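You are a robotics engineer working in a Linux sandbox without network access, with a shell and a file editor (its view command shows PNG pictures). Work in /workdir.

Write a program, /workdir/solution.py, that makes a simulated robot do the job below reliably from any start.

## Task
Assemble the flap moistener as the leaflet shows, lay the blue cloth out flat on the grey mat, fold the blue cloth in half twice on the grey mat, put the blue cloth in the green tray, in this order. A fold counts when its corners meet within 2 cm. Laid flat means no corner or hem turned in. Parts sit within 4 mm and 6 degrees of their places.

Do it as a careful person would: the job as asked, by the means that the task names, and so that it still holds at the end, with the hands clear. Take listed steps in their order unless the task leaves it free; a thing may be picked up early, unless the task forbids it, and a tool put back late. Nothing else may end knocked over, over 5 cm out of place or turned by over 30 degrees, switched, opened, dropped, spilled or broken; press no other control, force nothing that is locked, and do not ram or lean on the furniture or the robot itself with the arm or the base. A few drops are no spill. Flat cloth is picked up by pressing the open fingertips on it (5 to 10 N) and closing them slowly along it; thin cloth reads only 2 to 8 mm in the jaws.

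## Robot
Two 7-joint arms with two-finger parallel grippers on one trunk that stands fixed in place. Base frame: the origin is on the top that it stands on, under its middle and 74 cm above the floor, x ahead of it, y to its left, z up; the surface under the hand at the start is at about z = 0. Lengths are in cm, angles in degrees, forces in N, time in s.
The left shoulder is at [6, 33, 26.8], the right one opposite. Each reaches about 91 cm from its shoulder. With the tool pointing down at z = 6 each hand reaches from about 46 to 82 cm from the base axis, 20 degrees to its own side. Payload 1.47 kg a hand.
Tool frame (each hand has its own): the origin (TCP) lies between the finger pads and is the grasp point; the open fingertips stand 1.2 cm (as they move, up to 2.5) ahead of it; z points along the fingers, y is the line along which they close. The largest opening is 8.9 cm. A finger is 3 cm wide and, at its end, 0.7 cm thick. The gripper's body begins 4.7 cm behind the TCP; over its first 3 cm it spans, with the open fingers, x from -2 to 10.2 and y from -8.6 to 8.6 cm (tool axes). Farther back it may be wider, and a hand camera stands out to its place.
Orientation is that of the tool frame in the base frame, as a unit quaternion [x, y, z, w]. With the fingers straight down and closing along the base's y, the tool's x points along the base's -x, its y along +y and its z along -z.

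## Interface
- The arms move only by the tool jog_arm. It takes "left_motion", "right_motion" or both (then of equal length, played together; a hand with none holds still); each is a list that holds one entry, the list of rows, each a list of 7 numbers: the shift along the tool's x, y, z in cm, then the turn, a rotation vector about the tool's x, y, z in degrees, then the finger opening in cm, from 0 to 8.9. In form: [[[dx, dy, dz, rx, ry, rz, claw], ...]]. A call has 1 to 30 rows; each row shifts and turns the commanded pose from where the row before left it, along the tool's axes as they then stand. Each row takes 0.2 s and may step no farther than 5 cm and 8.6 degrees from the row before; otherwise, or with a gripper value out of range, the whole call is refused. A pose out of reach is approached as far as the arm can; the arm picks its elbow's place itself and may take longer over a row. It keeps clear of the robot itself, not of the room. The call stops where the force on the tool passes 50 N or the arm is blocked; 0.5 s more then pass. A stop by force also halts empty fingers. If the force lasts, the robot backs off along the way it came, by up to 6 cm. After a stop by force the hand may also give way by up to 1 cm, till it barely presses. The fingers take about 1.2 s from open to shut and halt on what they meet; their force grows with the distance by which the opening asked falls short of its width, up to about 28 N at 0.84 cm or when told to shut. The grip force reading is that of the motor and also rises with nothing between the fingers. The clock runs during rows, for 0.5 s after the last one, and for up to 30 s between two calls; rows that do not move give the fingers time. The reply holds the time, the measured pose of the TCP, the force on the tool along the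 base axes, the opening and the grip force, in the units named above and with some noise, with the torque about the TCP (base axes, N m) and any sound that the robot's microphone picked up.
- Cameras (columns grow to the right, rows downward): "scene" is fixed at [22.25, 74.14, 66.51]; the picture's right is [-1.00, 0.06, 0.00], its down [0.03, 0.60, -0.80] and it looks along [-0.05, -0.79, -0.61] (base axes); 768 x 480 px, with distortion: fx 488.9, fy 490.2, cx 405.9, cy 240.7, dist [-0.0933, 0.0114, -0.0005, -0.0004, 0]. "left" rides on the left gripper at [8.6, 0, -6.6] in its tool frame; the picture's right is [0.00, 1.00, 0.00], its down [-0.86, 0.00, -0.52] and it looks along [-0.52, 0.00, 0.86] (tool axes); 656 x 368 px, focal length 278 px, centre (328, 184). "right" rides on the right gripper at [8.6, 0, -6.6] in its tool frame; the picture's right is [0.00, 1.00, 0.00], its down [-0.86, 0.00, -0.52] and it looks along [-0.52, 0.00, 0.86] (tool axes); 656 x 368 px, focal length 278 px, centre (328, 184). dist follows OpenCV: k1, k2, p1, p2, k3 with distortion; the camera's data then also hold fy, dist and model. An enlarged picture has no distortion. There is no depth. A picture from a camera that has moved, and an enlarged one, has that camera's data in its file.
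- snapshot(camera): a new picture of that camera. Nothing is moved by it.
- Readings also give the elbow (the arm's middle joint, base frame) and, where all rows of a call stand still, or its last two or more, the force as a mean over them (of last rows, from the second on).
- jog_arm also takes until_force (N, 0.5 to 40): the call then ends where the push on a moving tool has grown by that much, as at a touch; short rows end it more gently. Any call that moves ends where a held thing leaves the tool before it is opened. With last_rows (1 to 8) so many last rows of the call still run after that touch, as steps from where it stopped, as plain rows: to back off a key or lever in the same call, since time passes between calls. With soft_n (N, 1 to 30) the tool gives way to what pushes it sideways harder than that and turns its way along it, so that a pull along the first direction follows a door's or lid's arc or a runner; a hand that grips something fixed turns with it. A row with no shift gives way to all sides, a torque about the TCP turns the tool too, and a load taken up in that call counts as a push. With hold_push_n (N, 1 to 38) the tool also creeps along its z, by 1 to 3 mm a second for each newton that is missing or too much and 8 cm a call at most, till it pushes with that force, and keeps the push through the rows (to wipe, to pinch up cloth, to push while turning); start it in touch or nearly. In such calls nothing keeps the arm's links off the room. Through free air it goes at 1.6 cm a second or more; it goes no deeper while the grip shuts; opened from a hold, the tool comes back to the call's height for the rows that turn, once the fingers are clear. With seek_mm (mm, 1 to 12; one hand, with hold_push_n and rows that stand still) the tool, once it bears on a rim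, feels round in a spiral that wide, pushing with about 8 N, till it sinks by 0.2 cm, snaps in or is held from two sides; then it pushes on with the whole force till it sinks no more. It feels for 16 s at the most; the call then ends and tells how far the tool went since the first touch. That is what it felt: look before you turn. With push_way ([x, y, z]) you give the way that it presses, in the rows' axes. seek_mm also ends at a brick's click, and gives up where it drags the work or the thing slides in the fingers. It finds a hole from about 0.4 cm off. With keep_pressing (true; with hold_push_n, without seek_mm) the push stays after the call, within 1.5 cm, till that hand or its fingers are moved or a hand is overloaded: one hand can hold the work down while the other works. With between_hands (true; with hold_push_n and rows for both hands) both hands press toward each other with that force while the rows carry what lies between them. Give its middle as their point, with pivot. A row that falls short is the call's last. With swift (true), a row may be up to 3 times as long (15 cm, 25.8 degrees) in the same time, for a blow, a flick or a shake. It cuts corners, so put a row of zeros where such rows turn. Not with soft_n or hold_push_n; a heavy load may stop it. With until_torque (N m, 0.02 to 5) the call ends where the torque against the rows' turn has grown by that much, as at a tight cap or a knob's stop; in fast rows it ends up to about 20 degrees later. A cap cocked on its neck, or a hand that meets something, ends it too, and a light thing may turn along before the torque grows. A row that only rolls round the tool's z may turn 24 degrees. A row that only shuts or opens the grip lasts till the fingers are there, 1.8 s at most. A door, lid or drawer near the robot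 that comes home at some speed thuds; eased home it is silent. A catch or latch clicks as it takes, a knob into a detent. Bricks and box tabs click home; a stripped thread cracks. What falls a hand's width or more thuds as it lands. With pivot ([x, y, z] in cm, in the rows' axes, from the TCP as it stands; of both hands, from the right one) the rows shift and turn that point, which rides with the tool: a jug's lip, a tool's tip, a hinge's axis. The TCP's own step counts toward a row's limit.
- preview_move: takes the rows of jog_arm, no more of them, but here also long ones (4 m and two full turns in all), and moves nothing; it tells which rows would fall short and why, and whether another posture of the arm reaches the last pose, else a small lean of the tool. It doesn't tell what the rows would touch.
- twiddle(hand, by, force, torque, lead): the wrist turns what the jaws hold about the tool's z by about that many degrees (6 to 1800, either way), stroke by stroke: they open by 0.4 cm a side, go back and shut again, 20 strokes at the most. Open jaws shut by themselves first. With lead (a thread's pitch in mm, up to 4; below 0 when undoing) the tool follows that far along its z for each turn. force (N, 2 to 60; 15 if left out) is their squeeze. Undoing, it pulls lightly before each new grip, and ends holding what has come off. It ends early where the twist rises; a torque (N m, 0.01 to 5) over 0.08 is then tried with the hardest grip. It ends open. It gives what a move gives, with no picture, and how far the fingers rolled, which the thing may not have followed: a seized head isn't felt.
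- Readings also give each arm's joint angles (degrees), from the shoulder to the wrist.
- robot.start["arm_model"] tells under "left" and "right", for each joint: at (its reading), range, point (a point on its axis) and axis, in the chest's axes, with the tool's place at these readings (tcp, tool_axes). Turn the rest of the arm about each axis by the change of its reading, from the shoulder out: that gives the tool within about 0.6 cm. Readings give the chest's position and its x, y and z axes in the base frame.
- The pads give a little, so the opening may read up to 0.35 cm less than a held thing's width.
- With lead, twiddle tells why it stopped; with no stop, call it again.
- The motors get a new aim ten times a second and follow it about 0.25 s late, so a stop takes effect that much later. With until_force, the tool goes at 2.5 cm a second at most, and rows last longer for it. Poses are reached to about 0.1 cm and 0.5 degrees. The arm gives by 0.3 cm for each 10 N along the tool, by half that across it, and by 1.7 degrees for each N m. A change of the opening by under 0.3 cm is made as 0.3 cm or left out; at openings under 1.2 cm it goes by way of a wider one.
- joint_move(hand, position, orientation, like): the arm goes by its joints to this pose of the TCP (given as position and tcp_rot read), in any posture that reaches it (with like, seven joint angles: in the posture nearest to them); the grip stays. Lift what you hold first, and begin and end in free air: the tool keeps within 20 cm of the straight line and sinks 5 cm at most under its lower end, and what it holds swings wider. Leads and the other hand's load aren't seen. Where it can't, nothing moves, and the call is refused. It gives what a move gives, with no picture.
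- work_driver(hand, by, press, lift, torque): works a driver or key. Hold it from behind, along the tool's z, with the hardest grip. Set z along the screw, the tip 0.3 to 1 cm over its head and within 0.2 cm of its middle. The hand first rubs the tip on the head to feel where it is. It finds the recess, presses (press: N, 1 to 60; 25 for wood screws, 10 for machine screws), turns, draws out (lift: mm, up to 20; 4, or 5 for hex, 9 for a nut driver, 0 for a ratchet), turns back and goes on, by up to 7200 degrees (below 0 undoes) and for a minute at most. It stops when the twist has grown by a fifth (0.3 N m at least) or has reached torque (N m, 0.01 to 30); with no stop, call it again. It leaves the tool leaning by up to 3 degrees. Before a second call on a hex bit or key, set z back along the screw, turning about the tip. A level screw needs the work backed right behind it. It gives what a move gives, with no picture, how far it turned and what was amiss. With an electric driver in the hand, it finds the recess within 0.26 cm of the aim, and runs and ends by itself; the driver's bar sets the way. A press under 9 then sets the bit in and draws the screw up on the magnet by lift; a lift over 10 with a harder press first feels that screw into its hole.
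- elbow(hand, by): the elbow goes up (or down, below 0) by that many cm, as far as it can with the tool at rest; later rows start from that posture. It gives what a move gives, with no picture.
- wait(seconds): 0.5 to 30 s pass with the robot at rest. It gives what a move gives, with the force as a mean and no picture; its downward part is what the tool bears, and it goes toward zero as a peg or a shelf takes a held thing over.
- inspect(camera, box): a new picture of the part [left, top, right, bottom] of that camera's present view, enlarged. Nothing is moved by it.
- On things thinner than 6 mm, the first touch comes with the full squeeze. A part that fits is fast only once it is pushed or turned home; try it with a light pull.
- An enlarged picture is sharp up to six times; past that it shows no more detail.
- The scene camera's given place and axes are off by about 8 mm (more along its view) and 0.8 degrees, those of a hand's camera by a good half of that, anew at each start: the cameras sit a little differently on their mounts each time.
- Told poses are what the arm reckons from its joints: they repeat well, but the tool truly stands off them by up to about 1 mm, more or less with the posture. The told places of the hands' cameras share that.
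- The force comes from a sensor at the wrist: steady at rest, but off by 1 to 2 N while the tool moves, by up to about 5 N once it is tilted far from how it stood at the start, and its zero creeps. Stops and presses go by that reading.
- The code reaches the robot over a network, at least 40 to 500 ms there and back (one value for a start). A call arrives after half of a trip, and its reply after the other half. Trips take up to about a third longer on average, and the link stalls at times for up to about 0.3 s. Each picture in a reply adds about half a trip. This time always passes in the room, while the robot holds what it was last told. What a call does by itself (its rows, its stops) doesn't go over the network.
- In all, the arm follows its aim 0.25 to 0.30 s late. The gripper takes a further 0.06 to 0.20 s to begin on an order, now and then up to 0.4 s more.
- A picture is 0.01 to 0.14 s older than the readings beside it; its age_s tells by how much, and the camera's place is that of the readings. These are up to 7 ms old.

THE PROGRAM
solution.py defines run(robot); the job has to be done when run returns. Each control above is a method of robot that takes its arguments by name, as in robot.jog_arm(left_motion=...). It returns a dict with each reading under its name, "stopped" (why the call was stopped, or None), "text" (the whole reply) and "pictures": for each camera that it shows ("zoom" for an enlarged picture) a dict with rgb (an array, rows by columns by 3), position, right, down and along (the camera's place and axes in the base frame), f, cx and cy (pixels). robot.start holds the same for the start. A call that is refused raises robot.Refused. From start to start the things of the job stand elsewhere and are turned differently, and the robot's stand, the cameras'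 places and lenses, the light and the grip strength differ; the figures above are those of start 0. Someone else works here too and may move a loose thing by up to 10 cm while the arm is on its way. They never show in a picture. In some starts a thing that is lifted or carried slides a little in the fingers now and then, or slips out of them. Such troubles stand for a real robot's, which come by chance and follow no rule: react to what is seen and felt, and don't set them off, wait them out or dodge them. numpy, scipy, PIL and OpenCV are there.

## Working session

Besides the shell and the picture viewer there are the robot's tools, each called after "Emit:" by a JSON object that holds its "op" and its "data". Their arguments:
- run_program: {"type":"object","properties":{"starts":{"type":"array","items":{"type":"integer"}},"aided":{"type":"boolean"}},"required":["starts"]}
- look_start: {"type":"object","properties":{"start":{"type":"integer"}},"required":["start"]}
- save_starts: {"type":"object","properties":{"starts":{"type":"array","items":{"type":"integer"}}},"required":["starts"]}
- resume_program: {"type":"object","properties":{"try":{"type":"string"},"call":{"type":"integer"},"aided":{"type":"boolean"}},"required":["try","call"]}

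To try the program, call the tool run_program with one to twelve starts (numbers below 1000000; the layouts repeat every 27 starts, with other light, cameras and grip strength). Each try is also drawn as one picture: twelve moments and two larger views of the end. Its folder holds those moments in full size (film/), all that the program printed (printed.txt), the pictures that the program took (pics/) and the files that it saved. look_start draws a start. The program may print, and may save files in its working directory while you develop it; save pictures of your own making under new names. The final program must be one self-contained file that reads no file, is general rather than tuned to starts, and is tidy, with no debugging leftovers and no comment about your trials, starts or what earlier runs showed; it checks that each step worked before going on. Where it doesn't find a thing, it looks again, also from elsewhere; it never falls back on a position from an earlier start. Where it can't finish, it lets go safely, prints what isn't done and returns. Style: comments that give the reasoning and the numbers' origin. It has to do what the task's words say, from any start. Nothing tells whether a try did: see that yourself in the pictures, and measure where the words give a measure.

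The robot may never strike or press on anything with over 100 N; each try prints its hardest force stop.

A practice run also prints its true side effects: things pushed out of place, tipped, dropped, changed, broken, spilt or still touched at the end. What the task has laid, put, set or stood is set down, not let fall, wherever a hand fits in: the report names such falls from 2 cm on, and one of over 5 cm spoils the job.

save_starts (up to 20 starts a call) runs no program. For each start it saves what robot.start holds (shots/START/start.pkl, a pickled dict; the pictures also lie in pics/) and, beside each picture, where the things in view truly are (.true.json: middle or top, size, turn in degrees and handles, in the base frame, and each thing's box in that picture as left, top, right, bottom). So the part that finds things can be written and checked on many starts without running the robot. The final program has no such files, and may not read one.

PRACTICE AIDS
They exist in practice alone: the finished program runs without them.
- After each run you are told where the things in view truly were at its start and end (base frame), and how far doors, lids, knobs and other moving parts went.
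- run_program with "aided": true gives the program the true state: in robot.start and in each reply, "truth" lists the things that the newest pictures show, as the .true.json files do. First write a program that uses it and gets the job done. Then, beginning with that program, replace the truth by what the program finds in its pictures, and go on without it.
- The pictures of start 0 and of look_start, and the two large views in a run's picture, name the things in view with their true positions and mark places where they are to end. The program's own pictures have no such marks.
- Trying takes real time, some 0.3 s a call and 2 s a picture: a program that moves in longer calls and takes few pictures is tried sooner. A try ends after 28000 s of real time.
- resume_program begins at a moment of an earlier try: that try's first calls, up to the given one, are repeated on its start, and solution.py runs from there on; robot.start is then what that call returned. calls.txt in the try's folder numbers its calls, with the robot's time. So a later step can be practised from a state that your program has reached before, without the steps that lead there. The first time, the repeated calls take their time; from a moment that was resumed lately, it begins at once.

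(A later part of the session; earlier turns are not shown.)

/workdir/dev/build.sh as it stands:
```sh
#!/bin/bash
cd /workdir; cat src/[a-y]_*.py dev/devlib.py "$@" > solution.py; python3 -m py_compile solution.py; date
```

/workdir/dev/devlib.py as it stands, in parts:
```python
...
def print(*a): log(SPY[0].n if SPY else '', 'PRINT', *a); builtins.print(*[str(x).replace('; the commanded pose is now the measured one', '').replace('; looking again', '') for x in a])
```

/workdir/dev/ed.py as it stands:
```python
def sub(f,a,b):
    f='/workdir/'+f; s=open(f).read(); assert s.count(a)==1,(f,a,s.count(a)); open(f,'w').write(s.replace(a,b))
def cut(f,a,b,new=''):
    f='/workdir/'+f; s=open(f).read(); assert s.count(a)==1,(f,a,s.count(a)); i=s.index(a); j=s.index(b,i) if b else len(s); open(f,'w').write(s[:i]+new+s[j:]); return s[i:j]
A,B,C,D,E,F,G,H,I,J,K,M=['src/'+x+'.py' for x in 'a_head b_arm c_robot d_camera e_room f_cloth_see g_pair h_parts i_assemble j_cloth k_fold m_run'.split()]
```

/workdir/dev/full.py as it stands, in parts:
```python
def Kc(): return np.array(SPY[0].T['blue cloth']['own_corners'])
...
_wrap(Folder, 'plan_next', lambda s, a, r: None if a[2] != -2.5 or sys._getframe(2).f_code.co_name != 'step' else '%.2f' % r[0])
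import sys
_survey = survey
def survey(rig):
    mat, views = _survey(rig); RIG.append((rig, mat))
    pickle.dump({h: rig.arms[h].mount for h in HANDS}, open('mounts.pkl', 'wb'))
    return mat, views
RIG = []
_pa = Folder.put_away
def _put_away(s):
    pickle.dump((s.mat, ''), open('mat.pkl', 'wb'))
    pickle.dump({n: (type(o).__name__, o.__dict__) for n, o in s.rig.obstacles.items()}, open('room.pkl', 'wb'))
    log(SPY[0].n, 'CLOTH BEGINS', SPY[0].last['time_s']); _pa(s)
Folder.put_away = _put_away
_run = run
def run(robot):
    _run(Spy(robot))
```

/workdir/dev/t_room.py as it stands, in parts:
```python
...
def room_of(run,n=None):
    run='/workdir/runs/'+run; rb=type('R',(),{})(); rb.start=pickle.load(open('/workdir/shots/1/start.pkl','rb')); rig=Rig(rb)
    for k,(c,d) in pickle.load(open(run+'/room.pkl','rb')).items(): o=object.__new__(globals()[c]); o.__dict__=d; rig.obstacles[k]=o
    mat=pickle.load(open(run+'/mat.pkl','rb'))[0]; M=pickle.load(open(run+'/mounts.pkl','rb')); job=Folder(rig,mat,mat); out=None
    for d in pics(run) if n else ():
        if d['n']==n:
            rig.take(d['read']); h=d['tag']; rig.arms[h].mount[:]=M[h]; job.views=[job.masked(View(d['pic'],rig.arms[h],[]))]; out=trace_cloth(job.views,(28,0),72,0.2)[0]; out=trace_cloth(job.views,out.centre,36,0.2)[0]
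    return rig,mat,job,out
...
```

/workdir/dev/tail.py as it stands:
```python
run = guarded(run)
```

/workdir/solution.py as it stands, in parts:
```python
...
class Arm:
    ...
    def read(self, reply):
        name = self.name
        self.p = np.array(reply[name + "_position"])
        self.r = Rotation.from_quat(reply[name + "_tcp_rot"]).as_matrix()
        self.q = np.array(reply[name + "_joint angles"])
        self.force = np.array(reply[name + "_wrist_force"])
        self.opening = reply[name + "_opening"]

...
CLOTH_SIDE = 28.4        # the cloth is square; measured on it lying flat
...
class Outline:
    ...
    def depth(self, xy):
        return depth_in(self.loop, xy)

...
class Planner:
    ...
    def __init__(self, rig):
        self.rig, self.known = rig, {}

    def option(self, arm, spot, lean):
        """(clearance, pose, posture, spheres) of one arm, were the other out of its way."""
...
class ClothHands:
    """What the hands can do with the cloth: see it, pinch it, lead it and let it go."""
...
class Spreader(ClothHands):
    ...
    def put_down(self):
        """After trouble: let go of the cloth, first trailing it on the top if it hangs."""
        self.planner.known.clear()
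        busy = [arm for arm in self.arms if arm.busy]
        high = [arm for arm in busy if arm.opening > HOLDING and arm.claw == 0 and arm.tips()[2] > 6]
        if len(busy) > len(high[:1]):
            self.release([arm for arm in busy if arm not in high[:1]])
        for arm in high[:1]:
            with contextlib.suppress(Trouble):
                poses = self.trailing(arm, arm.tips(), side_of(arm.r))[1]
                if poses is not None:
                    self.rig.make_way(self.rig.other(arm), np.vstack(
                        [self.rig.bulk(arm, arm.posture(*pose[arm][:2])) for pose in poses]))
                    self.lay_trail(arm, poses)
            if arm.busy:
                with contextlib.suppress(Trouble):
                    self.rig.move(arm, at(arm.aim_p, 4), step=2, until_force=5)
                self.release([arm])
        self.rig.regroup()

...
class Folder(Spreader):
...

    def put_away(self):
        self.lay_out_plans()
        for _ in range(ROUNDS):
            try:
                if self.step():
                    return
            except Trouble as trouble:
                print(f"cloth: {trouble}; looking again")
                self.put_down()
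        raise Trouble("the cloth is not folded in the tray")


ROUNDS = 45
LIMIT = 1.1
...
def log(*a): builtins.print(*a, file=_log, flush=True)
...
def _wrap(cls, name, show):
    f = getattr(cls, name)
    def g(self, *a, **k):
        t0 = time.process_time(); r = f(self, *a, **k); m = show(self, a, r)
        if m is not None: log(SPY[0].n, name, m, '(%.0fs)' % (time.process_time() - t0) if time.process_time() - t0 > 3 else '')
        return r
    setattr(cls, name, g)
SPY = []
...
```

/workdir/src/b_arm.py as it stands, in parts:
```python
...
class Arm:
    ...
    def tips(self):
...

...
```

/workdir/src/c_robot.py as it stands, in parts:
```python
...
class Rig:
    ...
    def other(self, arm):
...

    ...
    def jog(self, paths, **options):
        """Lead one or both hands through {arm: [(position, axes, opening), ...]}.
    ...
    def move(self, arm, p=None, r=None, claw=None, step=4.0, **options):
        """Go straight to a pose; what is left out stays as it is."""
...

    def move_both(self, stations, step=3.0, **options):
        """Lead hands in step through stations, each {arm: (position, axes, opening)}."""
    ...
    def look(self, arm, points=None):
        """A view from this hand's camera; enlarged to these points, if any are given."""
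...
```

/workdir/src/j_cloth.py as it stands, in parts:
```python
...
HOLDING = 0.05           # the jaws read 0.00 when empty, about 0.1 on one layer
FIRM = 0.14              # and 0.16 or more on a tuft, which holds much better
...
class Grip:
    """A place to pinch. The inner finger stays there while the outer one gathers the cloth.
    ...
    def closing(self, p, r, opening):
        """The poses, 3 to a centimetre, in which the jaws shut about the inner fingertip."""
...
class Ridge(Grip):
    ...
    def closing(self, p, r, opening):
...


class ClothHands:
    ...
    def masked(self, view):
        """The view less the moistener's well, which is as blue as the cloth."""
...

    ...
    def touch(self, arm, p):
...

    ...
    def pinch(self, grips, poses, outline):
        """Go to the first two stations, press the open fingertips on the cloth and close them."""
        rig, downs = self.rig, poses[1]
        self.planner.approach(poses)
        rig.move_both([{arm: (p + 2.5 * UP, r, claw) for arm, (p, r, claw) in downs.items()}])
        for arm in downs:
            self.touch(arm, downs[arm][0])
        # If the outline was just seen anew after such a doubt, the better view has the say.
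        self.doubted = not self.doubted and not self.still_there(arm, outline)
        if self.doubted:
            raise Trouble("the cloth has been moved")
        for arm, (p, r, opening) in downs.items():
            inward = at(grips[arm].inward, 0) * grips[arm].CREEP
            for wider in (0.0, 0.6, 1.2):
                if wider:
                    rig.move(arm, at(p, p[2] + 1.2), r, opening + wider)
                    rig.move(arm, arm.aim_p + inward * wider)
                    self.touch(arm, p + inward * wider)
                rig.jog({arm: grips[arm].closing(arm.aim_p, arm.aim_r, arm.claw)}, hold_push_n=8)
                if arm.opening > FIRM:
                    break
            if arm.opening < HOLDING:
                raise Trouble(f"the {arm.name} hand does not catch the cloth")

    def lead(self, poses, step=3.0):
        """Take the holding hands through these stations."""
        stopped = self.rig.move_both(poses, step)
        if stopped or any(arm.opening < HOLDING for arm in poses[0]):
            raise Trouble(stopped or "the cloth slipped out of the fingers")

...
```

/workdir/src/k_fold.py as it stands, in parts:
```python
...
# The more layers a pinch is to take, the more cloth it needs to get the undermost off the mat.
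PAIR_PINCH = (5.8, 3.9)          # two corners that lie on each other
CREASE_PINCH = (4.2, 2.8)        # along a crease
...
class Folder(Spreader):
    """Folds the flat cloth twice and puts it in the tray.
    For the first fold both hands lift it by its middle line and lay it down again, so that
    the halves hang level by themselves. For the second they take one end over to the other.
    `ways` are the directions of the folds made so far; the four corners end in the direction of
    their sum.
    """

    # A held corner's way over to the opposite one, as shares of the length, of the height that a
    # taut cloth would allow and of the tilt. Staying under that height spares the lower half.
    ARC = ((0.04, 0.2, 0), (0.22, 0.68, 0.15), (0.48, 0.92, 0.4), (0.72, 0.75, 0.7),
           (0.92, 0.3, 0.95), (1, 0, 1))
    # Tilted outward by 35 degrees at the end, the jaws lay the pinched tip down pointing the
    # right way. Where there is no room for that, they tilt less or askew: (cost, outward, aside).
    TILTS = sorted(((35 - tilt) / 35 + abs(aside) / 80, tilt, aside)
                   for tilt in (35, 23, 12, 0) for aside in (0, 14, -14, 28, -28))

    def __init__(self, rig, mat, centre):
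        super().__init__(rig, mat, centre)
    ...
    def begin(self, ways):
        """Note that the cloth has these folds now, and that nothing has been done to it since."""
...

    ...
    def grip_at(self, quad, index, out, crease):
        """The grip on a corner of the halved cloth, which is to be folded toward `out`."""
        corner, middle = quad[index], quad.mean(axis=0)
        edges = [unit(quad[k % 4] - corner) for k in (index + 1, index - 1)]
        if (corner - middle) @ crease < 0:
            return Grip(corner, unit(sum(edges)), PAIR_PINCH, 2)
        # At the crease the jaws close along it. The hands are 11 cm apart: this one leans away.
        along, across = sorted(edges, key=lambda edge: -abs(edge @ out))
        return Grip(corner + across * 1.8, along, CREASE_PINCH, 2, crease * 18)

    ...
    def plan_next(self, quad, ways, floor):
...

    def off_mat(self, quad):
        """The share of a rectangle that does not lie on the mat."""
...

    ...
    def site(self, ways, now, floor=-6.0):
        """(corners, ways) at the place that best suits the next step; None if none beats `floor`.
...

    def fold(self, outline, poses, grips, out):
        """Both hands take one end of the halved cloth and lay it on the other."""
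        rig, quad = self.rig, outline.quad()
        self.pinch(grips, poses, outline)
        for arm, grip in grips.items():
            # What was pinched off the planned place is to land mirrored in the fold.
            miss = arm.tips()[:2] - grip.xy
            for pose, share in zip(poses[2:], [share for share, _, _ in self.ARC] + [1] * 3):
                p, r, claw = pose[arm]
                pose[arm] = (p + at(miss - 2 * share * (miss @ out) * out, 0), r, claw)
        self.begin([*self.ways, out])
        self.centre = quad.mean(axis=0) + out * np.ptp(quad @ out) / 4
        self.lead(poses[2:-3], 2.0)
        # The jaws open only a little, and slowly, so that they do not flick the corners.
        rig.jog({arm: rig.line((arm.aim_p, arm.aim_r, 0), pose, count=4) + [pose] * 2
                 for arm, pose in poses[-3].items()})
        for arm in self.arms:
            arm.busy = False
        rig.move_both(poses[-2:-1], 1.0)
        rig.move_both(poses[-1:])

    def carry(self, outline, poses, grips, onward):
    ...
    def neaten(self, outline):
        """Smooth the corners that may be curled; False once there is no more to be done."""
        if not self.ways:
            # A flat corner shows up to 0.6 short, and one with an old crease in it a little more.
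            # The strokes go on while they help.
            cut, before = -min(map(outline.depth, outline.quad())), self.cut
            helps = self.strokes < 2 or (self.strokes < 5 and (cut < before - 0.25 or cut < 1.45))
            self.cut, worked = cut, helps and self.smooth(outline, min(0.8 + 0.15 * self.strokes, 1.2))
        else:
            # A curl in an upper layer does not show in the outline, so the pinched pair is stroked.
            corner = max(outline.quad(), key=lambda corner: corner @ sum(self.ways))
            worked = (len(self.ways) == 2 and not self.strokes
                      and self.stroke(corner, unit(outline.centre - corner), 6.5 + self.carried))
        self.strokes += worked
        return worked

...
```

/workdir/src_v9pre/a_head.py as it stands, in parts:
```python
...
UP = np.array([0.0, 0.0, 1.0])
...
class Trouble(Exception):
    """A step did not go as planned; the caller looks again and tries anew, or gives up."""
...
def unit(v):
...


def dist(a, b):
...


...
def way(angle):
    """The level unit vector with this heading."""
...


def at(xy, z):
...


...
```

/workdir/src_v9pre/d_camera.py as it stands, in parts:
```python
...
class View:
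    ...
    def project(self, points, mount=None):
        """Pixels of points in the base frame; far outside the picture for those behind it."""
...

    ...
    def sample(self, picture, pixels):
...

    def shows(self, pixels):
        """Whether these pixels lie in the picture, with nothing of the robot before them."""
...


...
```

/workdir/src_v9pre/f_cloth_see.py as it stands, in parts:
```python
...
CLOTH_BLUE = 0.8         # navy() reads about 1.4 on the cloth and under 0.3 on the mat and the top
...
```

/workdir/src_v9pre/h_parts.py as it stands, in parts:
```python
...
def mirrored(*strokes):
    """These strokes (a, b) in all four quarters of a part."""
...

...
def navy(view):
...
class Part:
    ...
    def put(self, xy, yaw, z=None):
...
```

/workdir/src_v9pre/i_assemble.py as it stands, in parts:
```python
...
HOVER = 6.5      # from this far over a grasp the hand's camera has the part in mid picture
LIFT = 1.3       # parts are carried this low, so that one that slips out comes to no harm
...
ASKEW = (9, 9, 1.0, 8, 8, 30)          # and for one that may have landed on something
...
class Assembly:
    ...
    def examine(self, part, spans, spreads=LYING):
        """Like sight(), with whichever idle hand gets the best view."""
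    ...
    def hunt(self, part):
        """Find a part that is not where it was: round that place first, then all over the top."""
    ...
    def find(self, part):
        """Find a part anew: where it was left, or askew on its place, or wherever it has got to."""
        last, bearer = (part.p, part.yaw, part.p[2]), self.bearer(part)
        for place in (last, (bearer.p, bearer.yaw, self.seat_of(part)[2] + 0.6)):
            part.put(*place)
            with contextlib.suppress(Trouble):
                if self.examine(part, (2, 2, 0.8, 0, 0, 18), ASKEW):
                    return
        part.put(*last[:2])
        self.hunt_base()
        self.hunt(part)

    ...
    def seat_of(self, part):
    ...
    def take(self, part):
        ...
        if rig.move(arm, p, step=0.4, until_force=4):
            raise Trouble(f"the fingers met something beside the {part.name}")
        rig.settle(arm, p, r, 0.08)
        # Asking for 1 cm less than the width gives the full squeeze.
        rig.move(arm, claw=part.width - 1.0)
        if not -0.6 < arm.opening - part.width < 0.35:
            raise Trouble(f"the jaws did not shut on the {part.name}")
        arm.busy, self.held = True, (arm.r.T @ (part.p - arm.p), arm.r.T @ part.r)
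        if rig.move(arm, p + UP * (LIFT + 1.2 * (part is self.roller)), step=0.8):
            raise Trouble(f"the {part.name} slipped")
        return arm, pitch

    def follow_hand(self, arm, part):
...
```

```bash
cd /workdir; awk '$1>=106 && $1<=140' runs/071_start6/log.txt | cut -c1-130 | sed 's/  */ /g' | head -30; for d in runs/071_* runs/058_*; do grep " take " $d/log.txt | while read n a p r; do echo "$p $(awk -v n=$n '$1==n' $d/spy.txt | grep -o ' f\[[^]]*\]' | awk '{print $3}' | tr -d ']') $(awk -v n=$((n-2)) '$1==n' $d/spy.txt | grep -o ' f\[[^]]*\]' | awk '{print $3}' | tr -d ']')"; done; done | awk '{a[$1]=a[$1] sprintf(" %.1f",$2-$3)} END{for(k in a) print k, a[k]}'; sed -n '/^class Fit/,$p' src/h_parts.py; sed -n '/^class Collar/,/^def /p' src/h_parts.py
```

```text
108 insert roller True 
109 adopt roller 0.96 [54.71 13.48 3.68] yaw 31.3 tilt 0.4 moved [ 0.16 -0.05 0.09] 
109 in_place roller True [ 0.13 -0.12 0.09] 
111 adopt collar 0.90 [36.22 24.9 0.25] yaw 110.0 tilt 0.3 moved [ 0.02 -0.09 0.25] 
113 PRINT collar: the fingers met something beside the collar; looking again
122 adopt collar 0.21 [36.22 24.9 0.25] yaw 110.0 tilt 0.0 moved [0. 0. 0.] 
124 adopt collar 0.83 [54.63 13.34 4.63] yaw 31.6 tilt 4.7 moved [ 0.05 -0.21 -1.37] 
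127 adopt collar 0.66 [55.58 14.01 4.75] yaw 31.9 tilt 4.8 moved [0.95 0.71 0.12] 
134 take collar left pitch 0 open 5.64 
136 adopt collar 0.36 [53.17 12.78 9.64] yaw 31.2 tilt 4.5 moved [0. 0. 0.] 
136 adopt collar 0.33 [53.17 12.79 8.44] yaw 31.2 tilt 4.5 moved [0. 0. 0.] 
136 PRINT collar: the collar is not seen in the fingers; looking again
wick  -0.3 -0.2 -0.5 -0.1 -0.5 -0.2 0.0 -0.3 0.0 -0.2 0.0 -0.4 -0.2 0.1 0.2 -0.1 -0.2 -0.4 0.0 -0.2 -0.3 -0.4 -0.8 -0.3 -0.2
well:  -0.2 -0.3 -0.3 -0.4 -0.4 -0.3 -0.3 -0.4
well  -2.0 -2.4 -1.8 -2.3 -1.6 -2.3 -2.2 -2.0 -2.1 -2.1 -1.8 -1.8 -2.1 -2.3 -1.7 -1.7 -2.1 -2.3 -2.2 -2.2 -2.4 -2.3 -2.2 -2.1 -1.3
roller  -0.9 -1.6 -1.5 -1.6 -1.6 -1.0 -1.4 -1.5 -1.8 -1.3 -1.0 -1.1 -1.4 -1.3 -1.4 -1.4 -1.8 -1.6 -1.6 -1.1
collar  0.3 -0.6 -0.5 -0.6 -0.5 -3.0 -0.9 -0.7 -0.7 -0.7 -0.5 -0.7 -0.5 -0.9 -0.8 -0.5 -3.3 -0.3 -0.9 -0.5 -0.3 -0.7 -0.6 -0.4 -0.8 -0.6 -0.9 -0.2 -0.6
class Fit:
    """Fits a part's pose to its edges in one view.

    The pose is changed by shifts along and turns about `axes`; `spreads` tell how far each of
    these six is likely to be off. `screens` are other parts that may hide some of it; `least`
    is the share of its edges that should show all the same.
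    """

    def __init__(self, view, part, spreads, axes=np.eye(3), screens=(), least=0.5):
        self.view, self.part, self.axes, self.screens = view, part, axes, screens
        eye = (view.pose()[0] - part.p) @ part.r
        self.least = least * np.sum(~hidden(part.solids, part.contour(eye)[:, :3], eye))
        self.spreads, self.middle, self.r = np.array(spreads), part.middle(), part.r
        self.scale = view.focal / dist(self.middle, view.pose()[0])      # pixels to a centimetre
        self.field = view.free[..., None] * grain(
            cv2.GaussianBlur(view.log, (0, 0), 0.03 * self.scale), 0.4 / self.scale)

    def posed(self, change):
        r = from_rotvec(self.axes @ change[3:]) @ self.r
        return self.middle + self.axes @ change[:3] - r[:, 2] * self.part.size[2] / 2, r

    def edges(self, change):
        """The points and tangents, in its own frame, of the edges that the part shows."""
        (p, r), eye = self.posed(change), self.view.pose()[0]
        edges = self.part.contour((eye - p) @ r)
        shown = ~hidden(self.part.solids, edges[:, :3], (eye - p) @ r)
        for screen in self.screens:
            shown &= ~screen.hides(edges[:, :3] @ r.T + p, eye)
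        return edges[shown, :3], edges[shown, 3:]

    def scan(self, change, spans, step, count):
        """The best few distinct changes on a grid of +-spans round this one."""
        view, soft = self.view, cv2.GaussianBlur(self.field, (0, 0), step * self.scale / 2)
        # A turn of 14 degrees moves the part's ends by about 1 cm.
        steps = np.repeat([step, step * 14], 3)
        marks = [np.arange(-(span // s), span // s + 1) * s for span, s in zip(spans, steps)]
        shifts, changes, scores = np.array(list(itertools.product(*marks[:3]))), [], []
        for swing in itertools.product(*marks[3:]):
            turned = change + np.r_[0, 0, 0, swing]
            (p, r), (points, tangents) = self.posed(turned), self.edges(turned)
            changes.append(turned + np.pad(shifts, ((0, 0), (0, 3))))
            if len(points) == 0:
                scores.append(np.zeros(len(shifts)))
                continue
            points = points @ r.T + p
            along = view.project(points + 0.05 * tangents @ r.T) - view.project(points)
            values = view.sample(soft, view.project(points + (shifts @ self.axes.T)[:, None]))
            scores.append((values * doubled(along)).sum(axis=(1, 2)) / max(len(points), self.least))
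        changes, scores, best = np.vstack(changes), np.concatenate(scores), []
        while len(best) < count and scores.max() > -1:
            best.append(changes[np.argmax(scores)])
            scores[np.abs((changes - best[-1]) / steps).max(axis=1) < 2.5] = -1
        return best

    def refine(self, change):
        """(share of the edges found, change) after drawing the edges onto those in the view."""
        view, share = self.view, 0.0
        for reach in (0.12, 0.08, 0.06):
            (p, r), (points, tangents) = self.posed(change), self.edges(change)
            if len(points) < 10:
                return 0.0, change
            pixels, across, offsets, slopes = across_edges(
                view, points @ r.T + p, tangents @ r.T, max(round(reach * self.scale), 2))
            shift, height = strongest(offsets, np.linalg.norm(slopes, axis=2))
            found, shown = pixels + shift[:, None] * across, view.shows(pixels)
            weight = np.clip(height / 0.15, 0, 1) * shown

            def misses(change):
                p, r = self.posed(change)
                off = ((view.project(points @ r.T + p) - found) * across).sum(axis=1)
                return np.r_[weight * off / self.scale / 0.025, change / self.spreads]

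            fit = optimize.least_squares(misses, change, loss=lambda z: soft_loss(z, len(points)))
            change, near = fit.x, np.abs(fit.fun[:len(points)]) < 1.6 * weight
            share = np.sum(near & (weight > 0.4)) / max(shown.sum(), self.least)
        return float(share), change

    def adopt(self, spans):
        """Search within +-spans and give the part the pose found; False if it is not there.

        A true fit finds 0.7 to 1 of the edges, a false one seldom more than 0.4.
        """
        close = np.sign(spans) * np.repeat([0.25, 3], 3)
        self.share, change = max((self.refine(self.scan(rough, close, 0.07, 1)[0])
                                  for rough in self.scan(np.zeros(6), spans, 0.2, 3)),
                                 key=lambda fitted: fitted[0])
        if self.share > 0.56:
            self.part.p, self.part.r = self.posed(change)
        return self.share > 0.56


def soft_loss(squares, count):
    """Cauchy's loss and its derivatives for the first `count` misses, squares for the rest."""
    soft = np.arange(len(squares)) < count
    slope = np.where(soft, 1 / (1 + squares), 1.0)
    return np.array([np.where(soft, np.log1p(squares), squares), slope, -slope ** 2 * soft])
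class Collar(Part):
    name, size, colour = "collar", (9.8, 6.3, 1.1), staticmethod(neutral)
    # It is held by its thin plate; the fingertips below that meet the well's rim first.
    width, grip, seat, entry, short = 5.7, 0.3, 4.4, 6.15, 0.55
    pitches = (0, 8, -8)
    solids = [*frame_of((4.9, 2.85), (3.75, 1.85), (0.8, 1.1)),
              *(block((s * 4.6, s * 4.9), (-2.85, 2.85), (0, 0.8)) for s in (-1, 1)),
              *(block((s * 3.05, s * 4.6), (t * 2.9, t * 3.15), (0.1, 1.05))
                for s in (-1, 1) for t in (-1, 1))]
    edges = np.vstack([border(4.9, 2.85, 1.1), border(3.75, 1.85, 1.1), border(3.75, 1.85, 0.8),
                       mirrored(((0, 2.85, 0.8), (3.0, 2.85, 0.8)), ((4.9, 0, 0), (4.9, 2.8, 0)),
                                ((3.1, 3.15, 1.05), (4.6, 3.15, 1.05)),
                                ((3.1, 3.15, 0.1), (4.6, 3.15, 0.1)))])
    outline = np.vstack([border(4.9, 2.9, 1.0), border(3.7, 1.8, 1.0)])
    face = border(4.3, 2.35, 1.1)


def grain(picture, faint):
```

```bash
cd /workdir/dev; sed -n '/^class Part/,/^class Collar/p' ../src/h_parts.py | grep -n "width, grip\|^class\|spare" ; python3 - <<'EOF'
from ed import *
sub(I, '''        """Find a part anew: where it was left, or askew on its place, or wherever it has got to."""
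        last, bearer = (part.p, part.yaw, part.p[2]), self.bearer(part)
        for place in (last, (bearer.p, bearer.yaw, self.seat_of(part)[2] + 0.6)):
            part.put(*place)
            with contextlib.suppress(Trouble):
                if self.examine(part, (2, 2, 0.8, 0, 0, 18), ASKEW):
                    return
''', '''        """Find a part anew: where it was left, askew on its place if it was lost over that, or
        wherever it has got to."""
        last, bearer = (part.p, part.yaw, part.p[2]), self.bearer(part)
        places, seat = [last], self.seat_of(part)
        if dist(part.p[:2], seat[:2]) < 7:
            places.append((seat, bearer.yaw, seat[2] + 0.6))
        for place in places:
            part.put(*place)
            with contextlib.suppress(Trouble):
                # The well's bare rim passes for a collar, but for one that lies too deep.
                if self.examine(part, (2, 2, 0.8, 0, 0, 18), ASKEW) and (
                        dist(part.p[:2], seat[:2]) > 2.5 or part.p[2] > seat[2] - 0.5):
                    return
''')
sub(I, '''        if rig.move(arm, p + UP * (LIFT + 1.2 * (part is self.roller)), step=0.8):
            raise Trouble(f"the {part.name} slipped")
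        return arm, pitch
''', '''        unladen = arm.force[2]
        if rig.move(arm, p + UP * (LIFT + 1.2 * (part is self.roller)), step=0.8):
            raise Trouble(f"the {part.name} slipped")
        # The collar weighs 0.6 N; the well, which is as wide, over 3 with what is in it.
        if part is self.collar and part.p[2] > 3 and unladen - arm.force[2] > 2.0:
            rig.move(arm, p, step=0.3, until_force=6)
            rig.move(arm, claw=part.width + part.spare)
            arm.busy = False
            rig.move(arm, p + HOVER * UP, step=1.5)
            self.hunt(part)
            raise Trouble("the well came up in the collar's stead")
        return arm, pitch
''')
cut(J, "        for arm, (p, r, opening) in downs.items():\n            inward = at(grips", "    def lead(self", '''        for arm in downs:
            self.gather(arm, grips[arm], downs[arm], (0.0, 0.6, 1.2))

    def gather(self, arm, grip, down, widenings):
        """Shut the jaws along the cloth; again from a wider opening as long as the hold is weak."""
        p, r, opening = down
        for wider in widenings:
            if wider:
                creep = at(grip.inward, 0) * grip.CREEP * wider
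                self.rig.move(arm, p + 1.2 * UP, r, opening + wider)
                self.rig.move(arm, arm.aim_p + creep)
                self.touch(arm, p + creep)
            self.rig.jog({arm: grip.closing(arm.aim_p, arm.aim_r, arm.claw)}, hold_push_n=8)
            if arm.opening > FIRM:
                break
        if arm.opening < HOLDING:
            raise Trouble(f"the {arm.name} hand does not catch the cloth")

''')
cut(K, "    def fold(self, outline, poses, grips, out):", "        # The jaws open only a little", '''    def mirrored(self, poses, grips, out):
        """The stations over the arc, shifted so that what was pinched off its planned place
        lands mirrored in the fold."""
        misses = {arm: arm.tips()[:2] - grip.xy for arm, grip in grips.items()}
        return [{arm: (p + at(misses[arm] - 2 * share * (misses[arm] @ out) * out, 0), r, claw)
                 for arm, (p, r, claw) in pose.items()}
                for pose, share in zip(poses[2:], [share for share, _, _ in self.ARC] + [1] * 3)]

    def left_behind(self, arm, grip):
        """Whether a layer still lies where this hand has just lifted a corner from."""
        view = self.masked(self.rig.look(arm))
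        pixels = view.project(np.array([at(grip.xy - grip.inward * s, 0.15) for s in (1, 1.5, 2)]))
        return np.sum((view.sample(navy(view), pixels[None])[0] > CLOTH_BLUE) & view.shows(pixels)) > 1

    def fold(self, outline, poses, grips, out):
        """Both hands take one end of the halved cloth and lay it on the other."""
        rig, quad = self.rig, outline.quad()
        self.pinch(grips, poses, outline)
        pair = max(grips, key=lambda arm: grips[arm].depth)
        for wider in (0.5, 1.0, None):
            lying = {arm: (arm.aim_p + 0.5 * UP, arm.aim_r, 0) for arm in grips}
            arc = self.mirrored(poses, grips, out)
            self.lead(arc[:1], 2.0)
            if not self.left_behind(pair, grips[pair]):
                break
            self.lead([lying], 2.0)
            if wider is None:
                raise Trouble("the lower corner does not come up")
            self.gather(pair, grips[pair], poses[1][pair], [wider])
        self.begin([*self.ways, out])
        self.centre = quad.mean(axis=0) + out * np.ptp(quad @ out) / 4
        self.lead(arc[1:-3], 2.0)
''')
sub(K, "for arm, pose in poses[-3].items()})", "for arm, pose in arc[-3].items()})")
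sub(K, """        rig.move_both(poses[-2:-1], 1.0)
        rig.move_both(poses[-1:])
""", """        rig.move_both(arc[-2:-1], 1.0)
        rig.move_both(arc[-1:])
""")
sub(K, "ARC = ((0.04, 0.2, 0),", "ARC = ((0.11, 0.4, 0),")
sub(K, "PAIR_PINCH = (5.8, 3.9) ", "PAIR_PINCH = (7.0, 5.2) ")
sub(K, "return Grip(corner, unit(sum(edges)), PAIR_PINCH, 2)", "return Grip(corner, unit(sum(edges)), PAIR_PINCH, 1.8)")
sub(K, "6.5 + self.carried))", "7.5))")
EOF
cat > t_y.py <<'EOF'
from t_room import *
import draw, time
G=Folder.grip_at.__globals__
for run in ('071_start13','071_start20','071_start3','071_start8','071_start4','071_start0'):
    out=[]
    for P in ((5.8,3.9),(7.0,5.2)):
        G['PAIR_PINCH']=P; rig,mat,job,_=room_of(run); t=time.time()
        s=job.site([way(0)],mat[:2]); sc=job.plan_next(s[0],s[1],-2.5)[0] if s else None
        out.append('%s %.2f off %.2f (%.0fs)'%(s[0].mean(0).round(),sc,job.off_mat(s[0]),time.time()-t) if s else 'none')
    print(run,*out,sep=' | ',flush=True)
EOF
OMP_NUM_THREADS=1 python3 t_y.py
```

```text
1:class Part:
13:    spare = 1.6          # how much wider than the part the jaws open
48:class Foot(Part):
60:class Well(Part):
62:    width, grip, seat, entry = 5.6, 2.0, 1.0, 1.6
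72:class Wick(Part):
74:    # The fingers fit into the well only lengthwise, nearly upright and with 0.2 cm to spare.
75:    width, grip, seat, entry, pitches, floor = 4.0, 0.8, 0.5, 5.2, (0, 6, -6), 1.7
82:class Roller(Part):
86:    width, grip, seat, entry, short = 3.8, 1.4, 2.35, 5.2, 1.55
105:class Collar(Part):
071_start13 | [34. 11.] 1.11 off 0.00 (23s) | [34. 11.] 0.77 off 0.00 (80s)
071_start20 | [36. 20.] 0.84 off 0.00 (46s) | [32. 18.] 1.10 off 0.02 (99s)
071_start3 | [ 25. -15.] 0.70 off 0.12 (100s) | [ 28. -12.] 0.92 off 0.12 (75s)
Still running in the background as job /tmp/bash_jobs.1000/76b3efbb8fbb (pid 15632).
```

```bash
kill -- -$(cat /tmp/bash_jobs.1000/76b3efbb8fbb/pid); cd /workdir/dev; python3 - <<'EOF'
from ed import *
sub(G, '''        self.rig, self.known = rig, {}

''', '''        self.rig, self.known, self.state = rig, {}, 0.0

    def refresh(self):
        """Forget what is known if the tray has been moved or an arm has halted since."""
        state = np.r_[self.rig.obstacles["tray"].centre, [len(a.halts) for a in self.rig.arms.values()]]
        if np.abs(state - self.state).max() > 0.8:
            self.known, self.state = {}, state

''')
sub(J, "        self.planner.known.clear()\n        busy", "        self.planner.refresh()\n        busy")
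sub(K, "            self.planner.known.clear()\n", "            self.planner.refresh()\n")
sub(K, "    def put_away(self):\n", "    def put_away(self):\n        self.planner.refresh()\n")
sub(K, "ROUNDS = 45", "ROUNDS = 50")
s=open('full.py').read()
s=s.replace("import sys\n", '''import sys
_wrap(Folder, 'left_behind', lambda s, a, r: '%s z %s' % (r, Kc()[:, 2]) if 'blue cloth' in SPY[0].T else str(r))
_l3 = ClothHands.look
def _look3(s, *a):
    o = _l3(s, *a)
    if o.area / CLOTH_SIDE ** 2 > 0.88 and 'blue cloth' in SPY[0].T:
        K = Kc(); st = []
        for j in range(4):
            q = min(o.quad(), key=lambda q: dist(q, K[j, :2])); cut, i, z = -o.depth(q), (K[j, :2] - q) @ unit(o.centre - q), K[j, 2]
            kind = 'ok' if cut < 1.05 and i < 1.6 else 'under' if z < 0.2 and i > 2.2 else 'up' if z >= 0.2 and i > cut + 0.4 else 'pleat'
            if kind != 'ok': st.append('%d:%s %.1f/%.1f/%.1f' % (j, kind, cut, i, z))
        log('  ## flat', *st)
    return o
ClothHands.look = _look3
''')
open('full.py','w').write(s)
EOF
./build.sh dev/clothlog.py dev/full.py dev/tail.py; cd ..; python3 -m pyflakes solution.py | head; cp -r src src_v9; rm -rf src_v9pre
```

```text
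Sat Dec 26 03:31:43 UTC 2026
python3.13: No module named pyflakes
```

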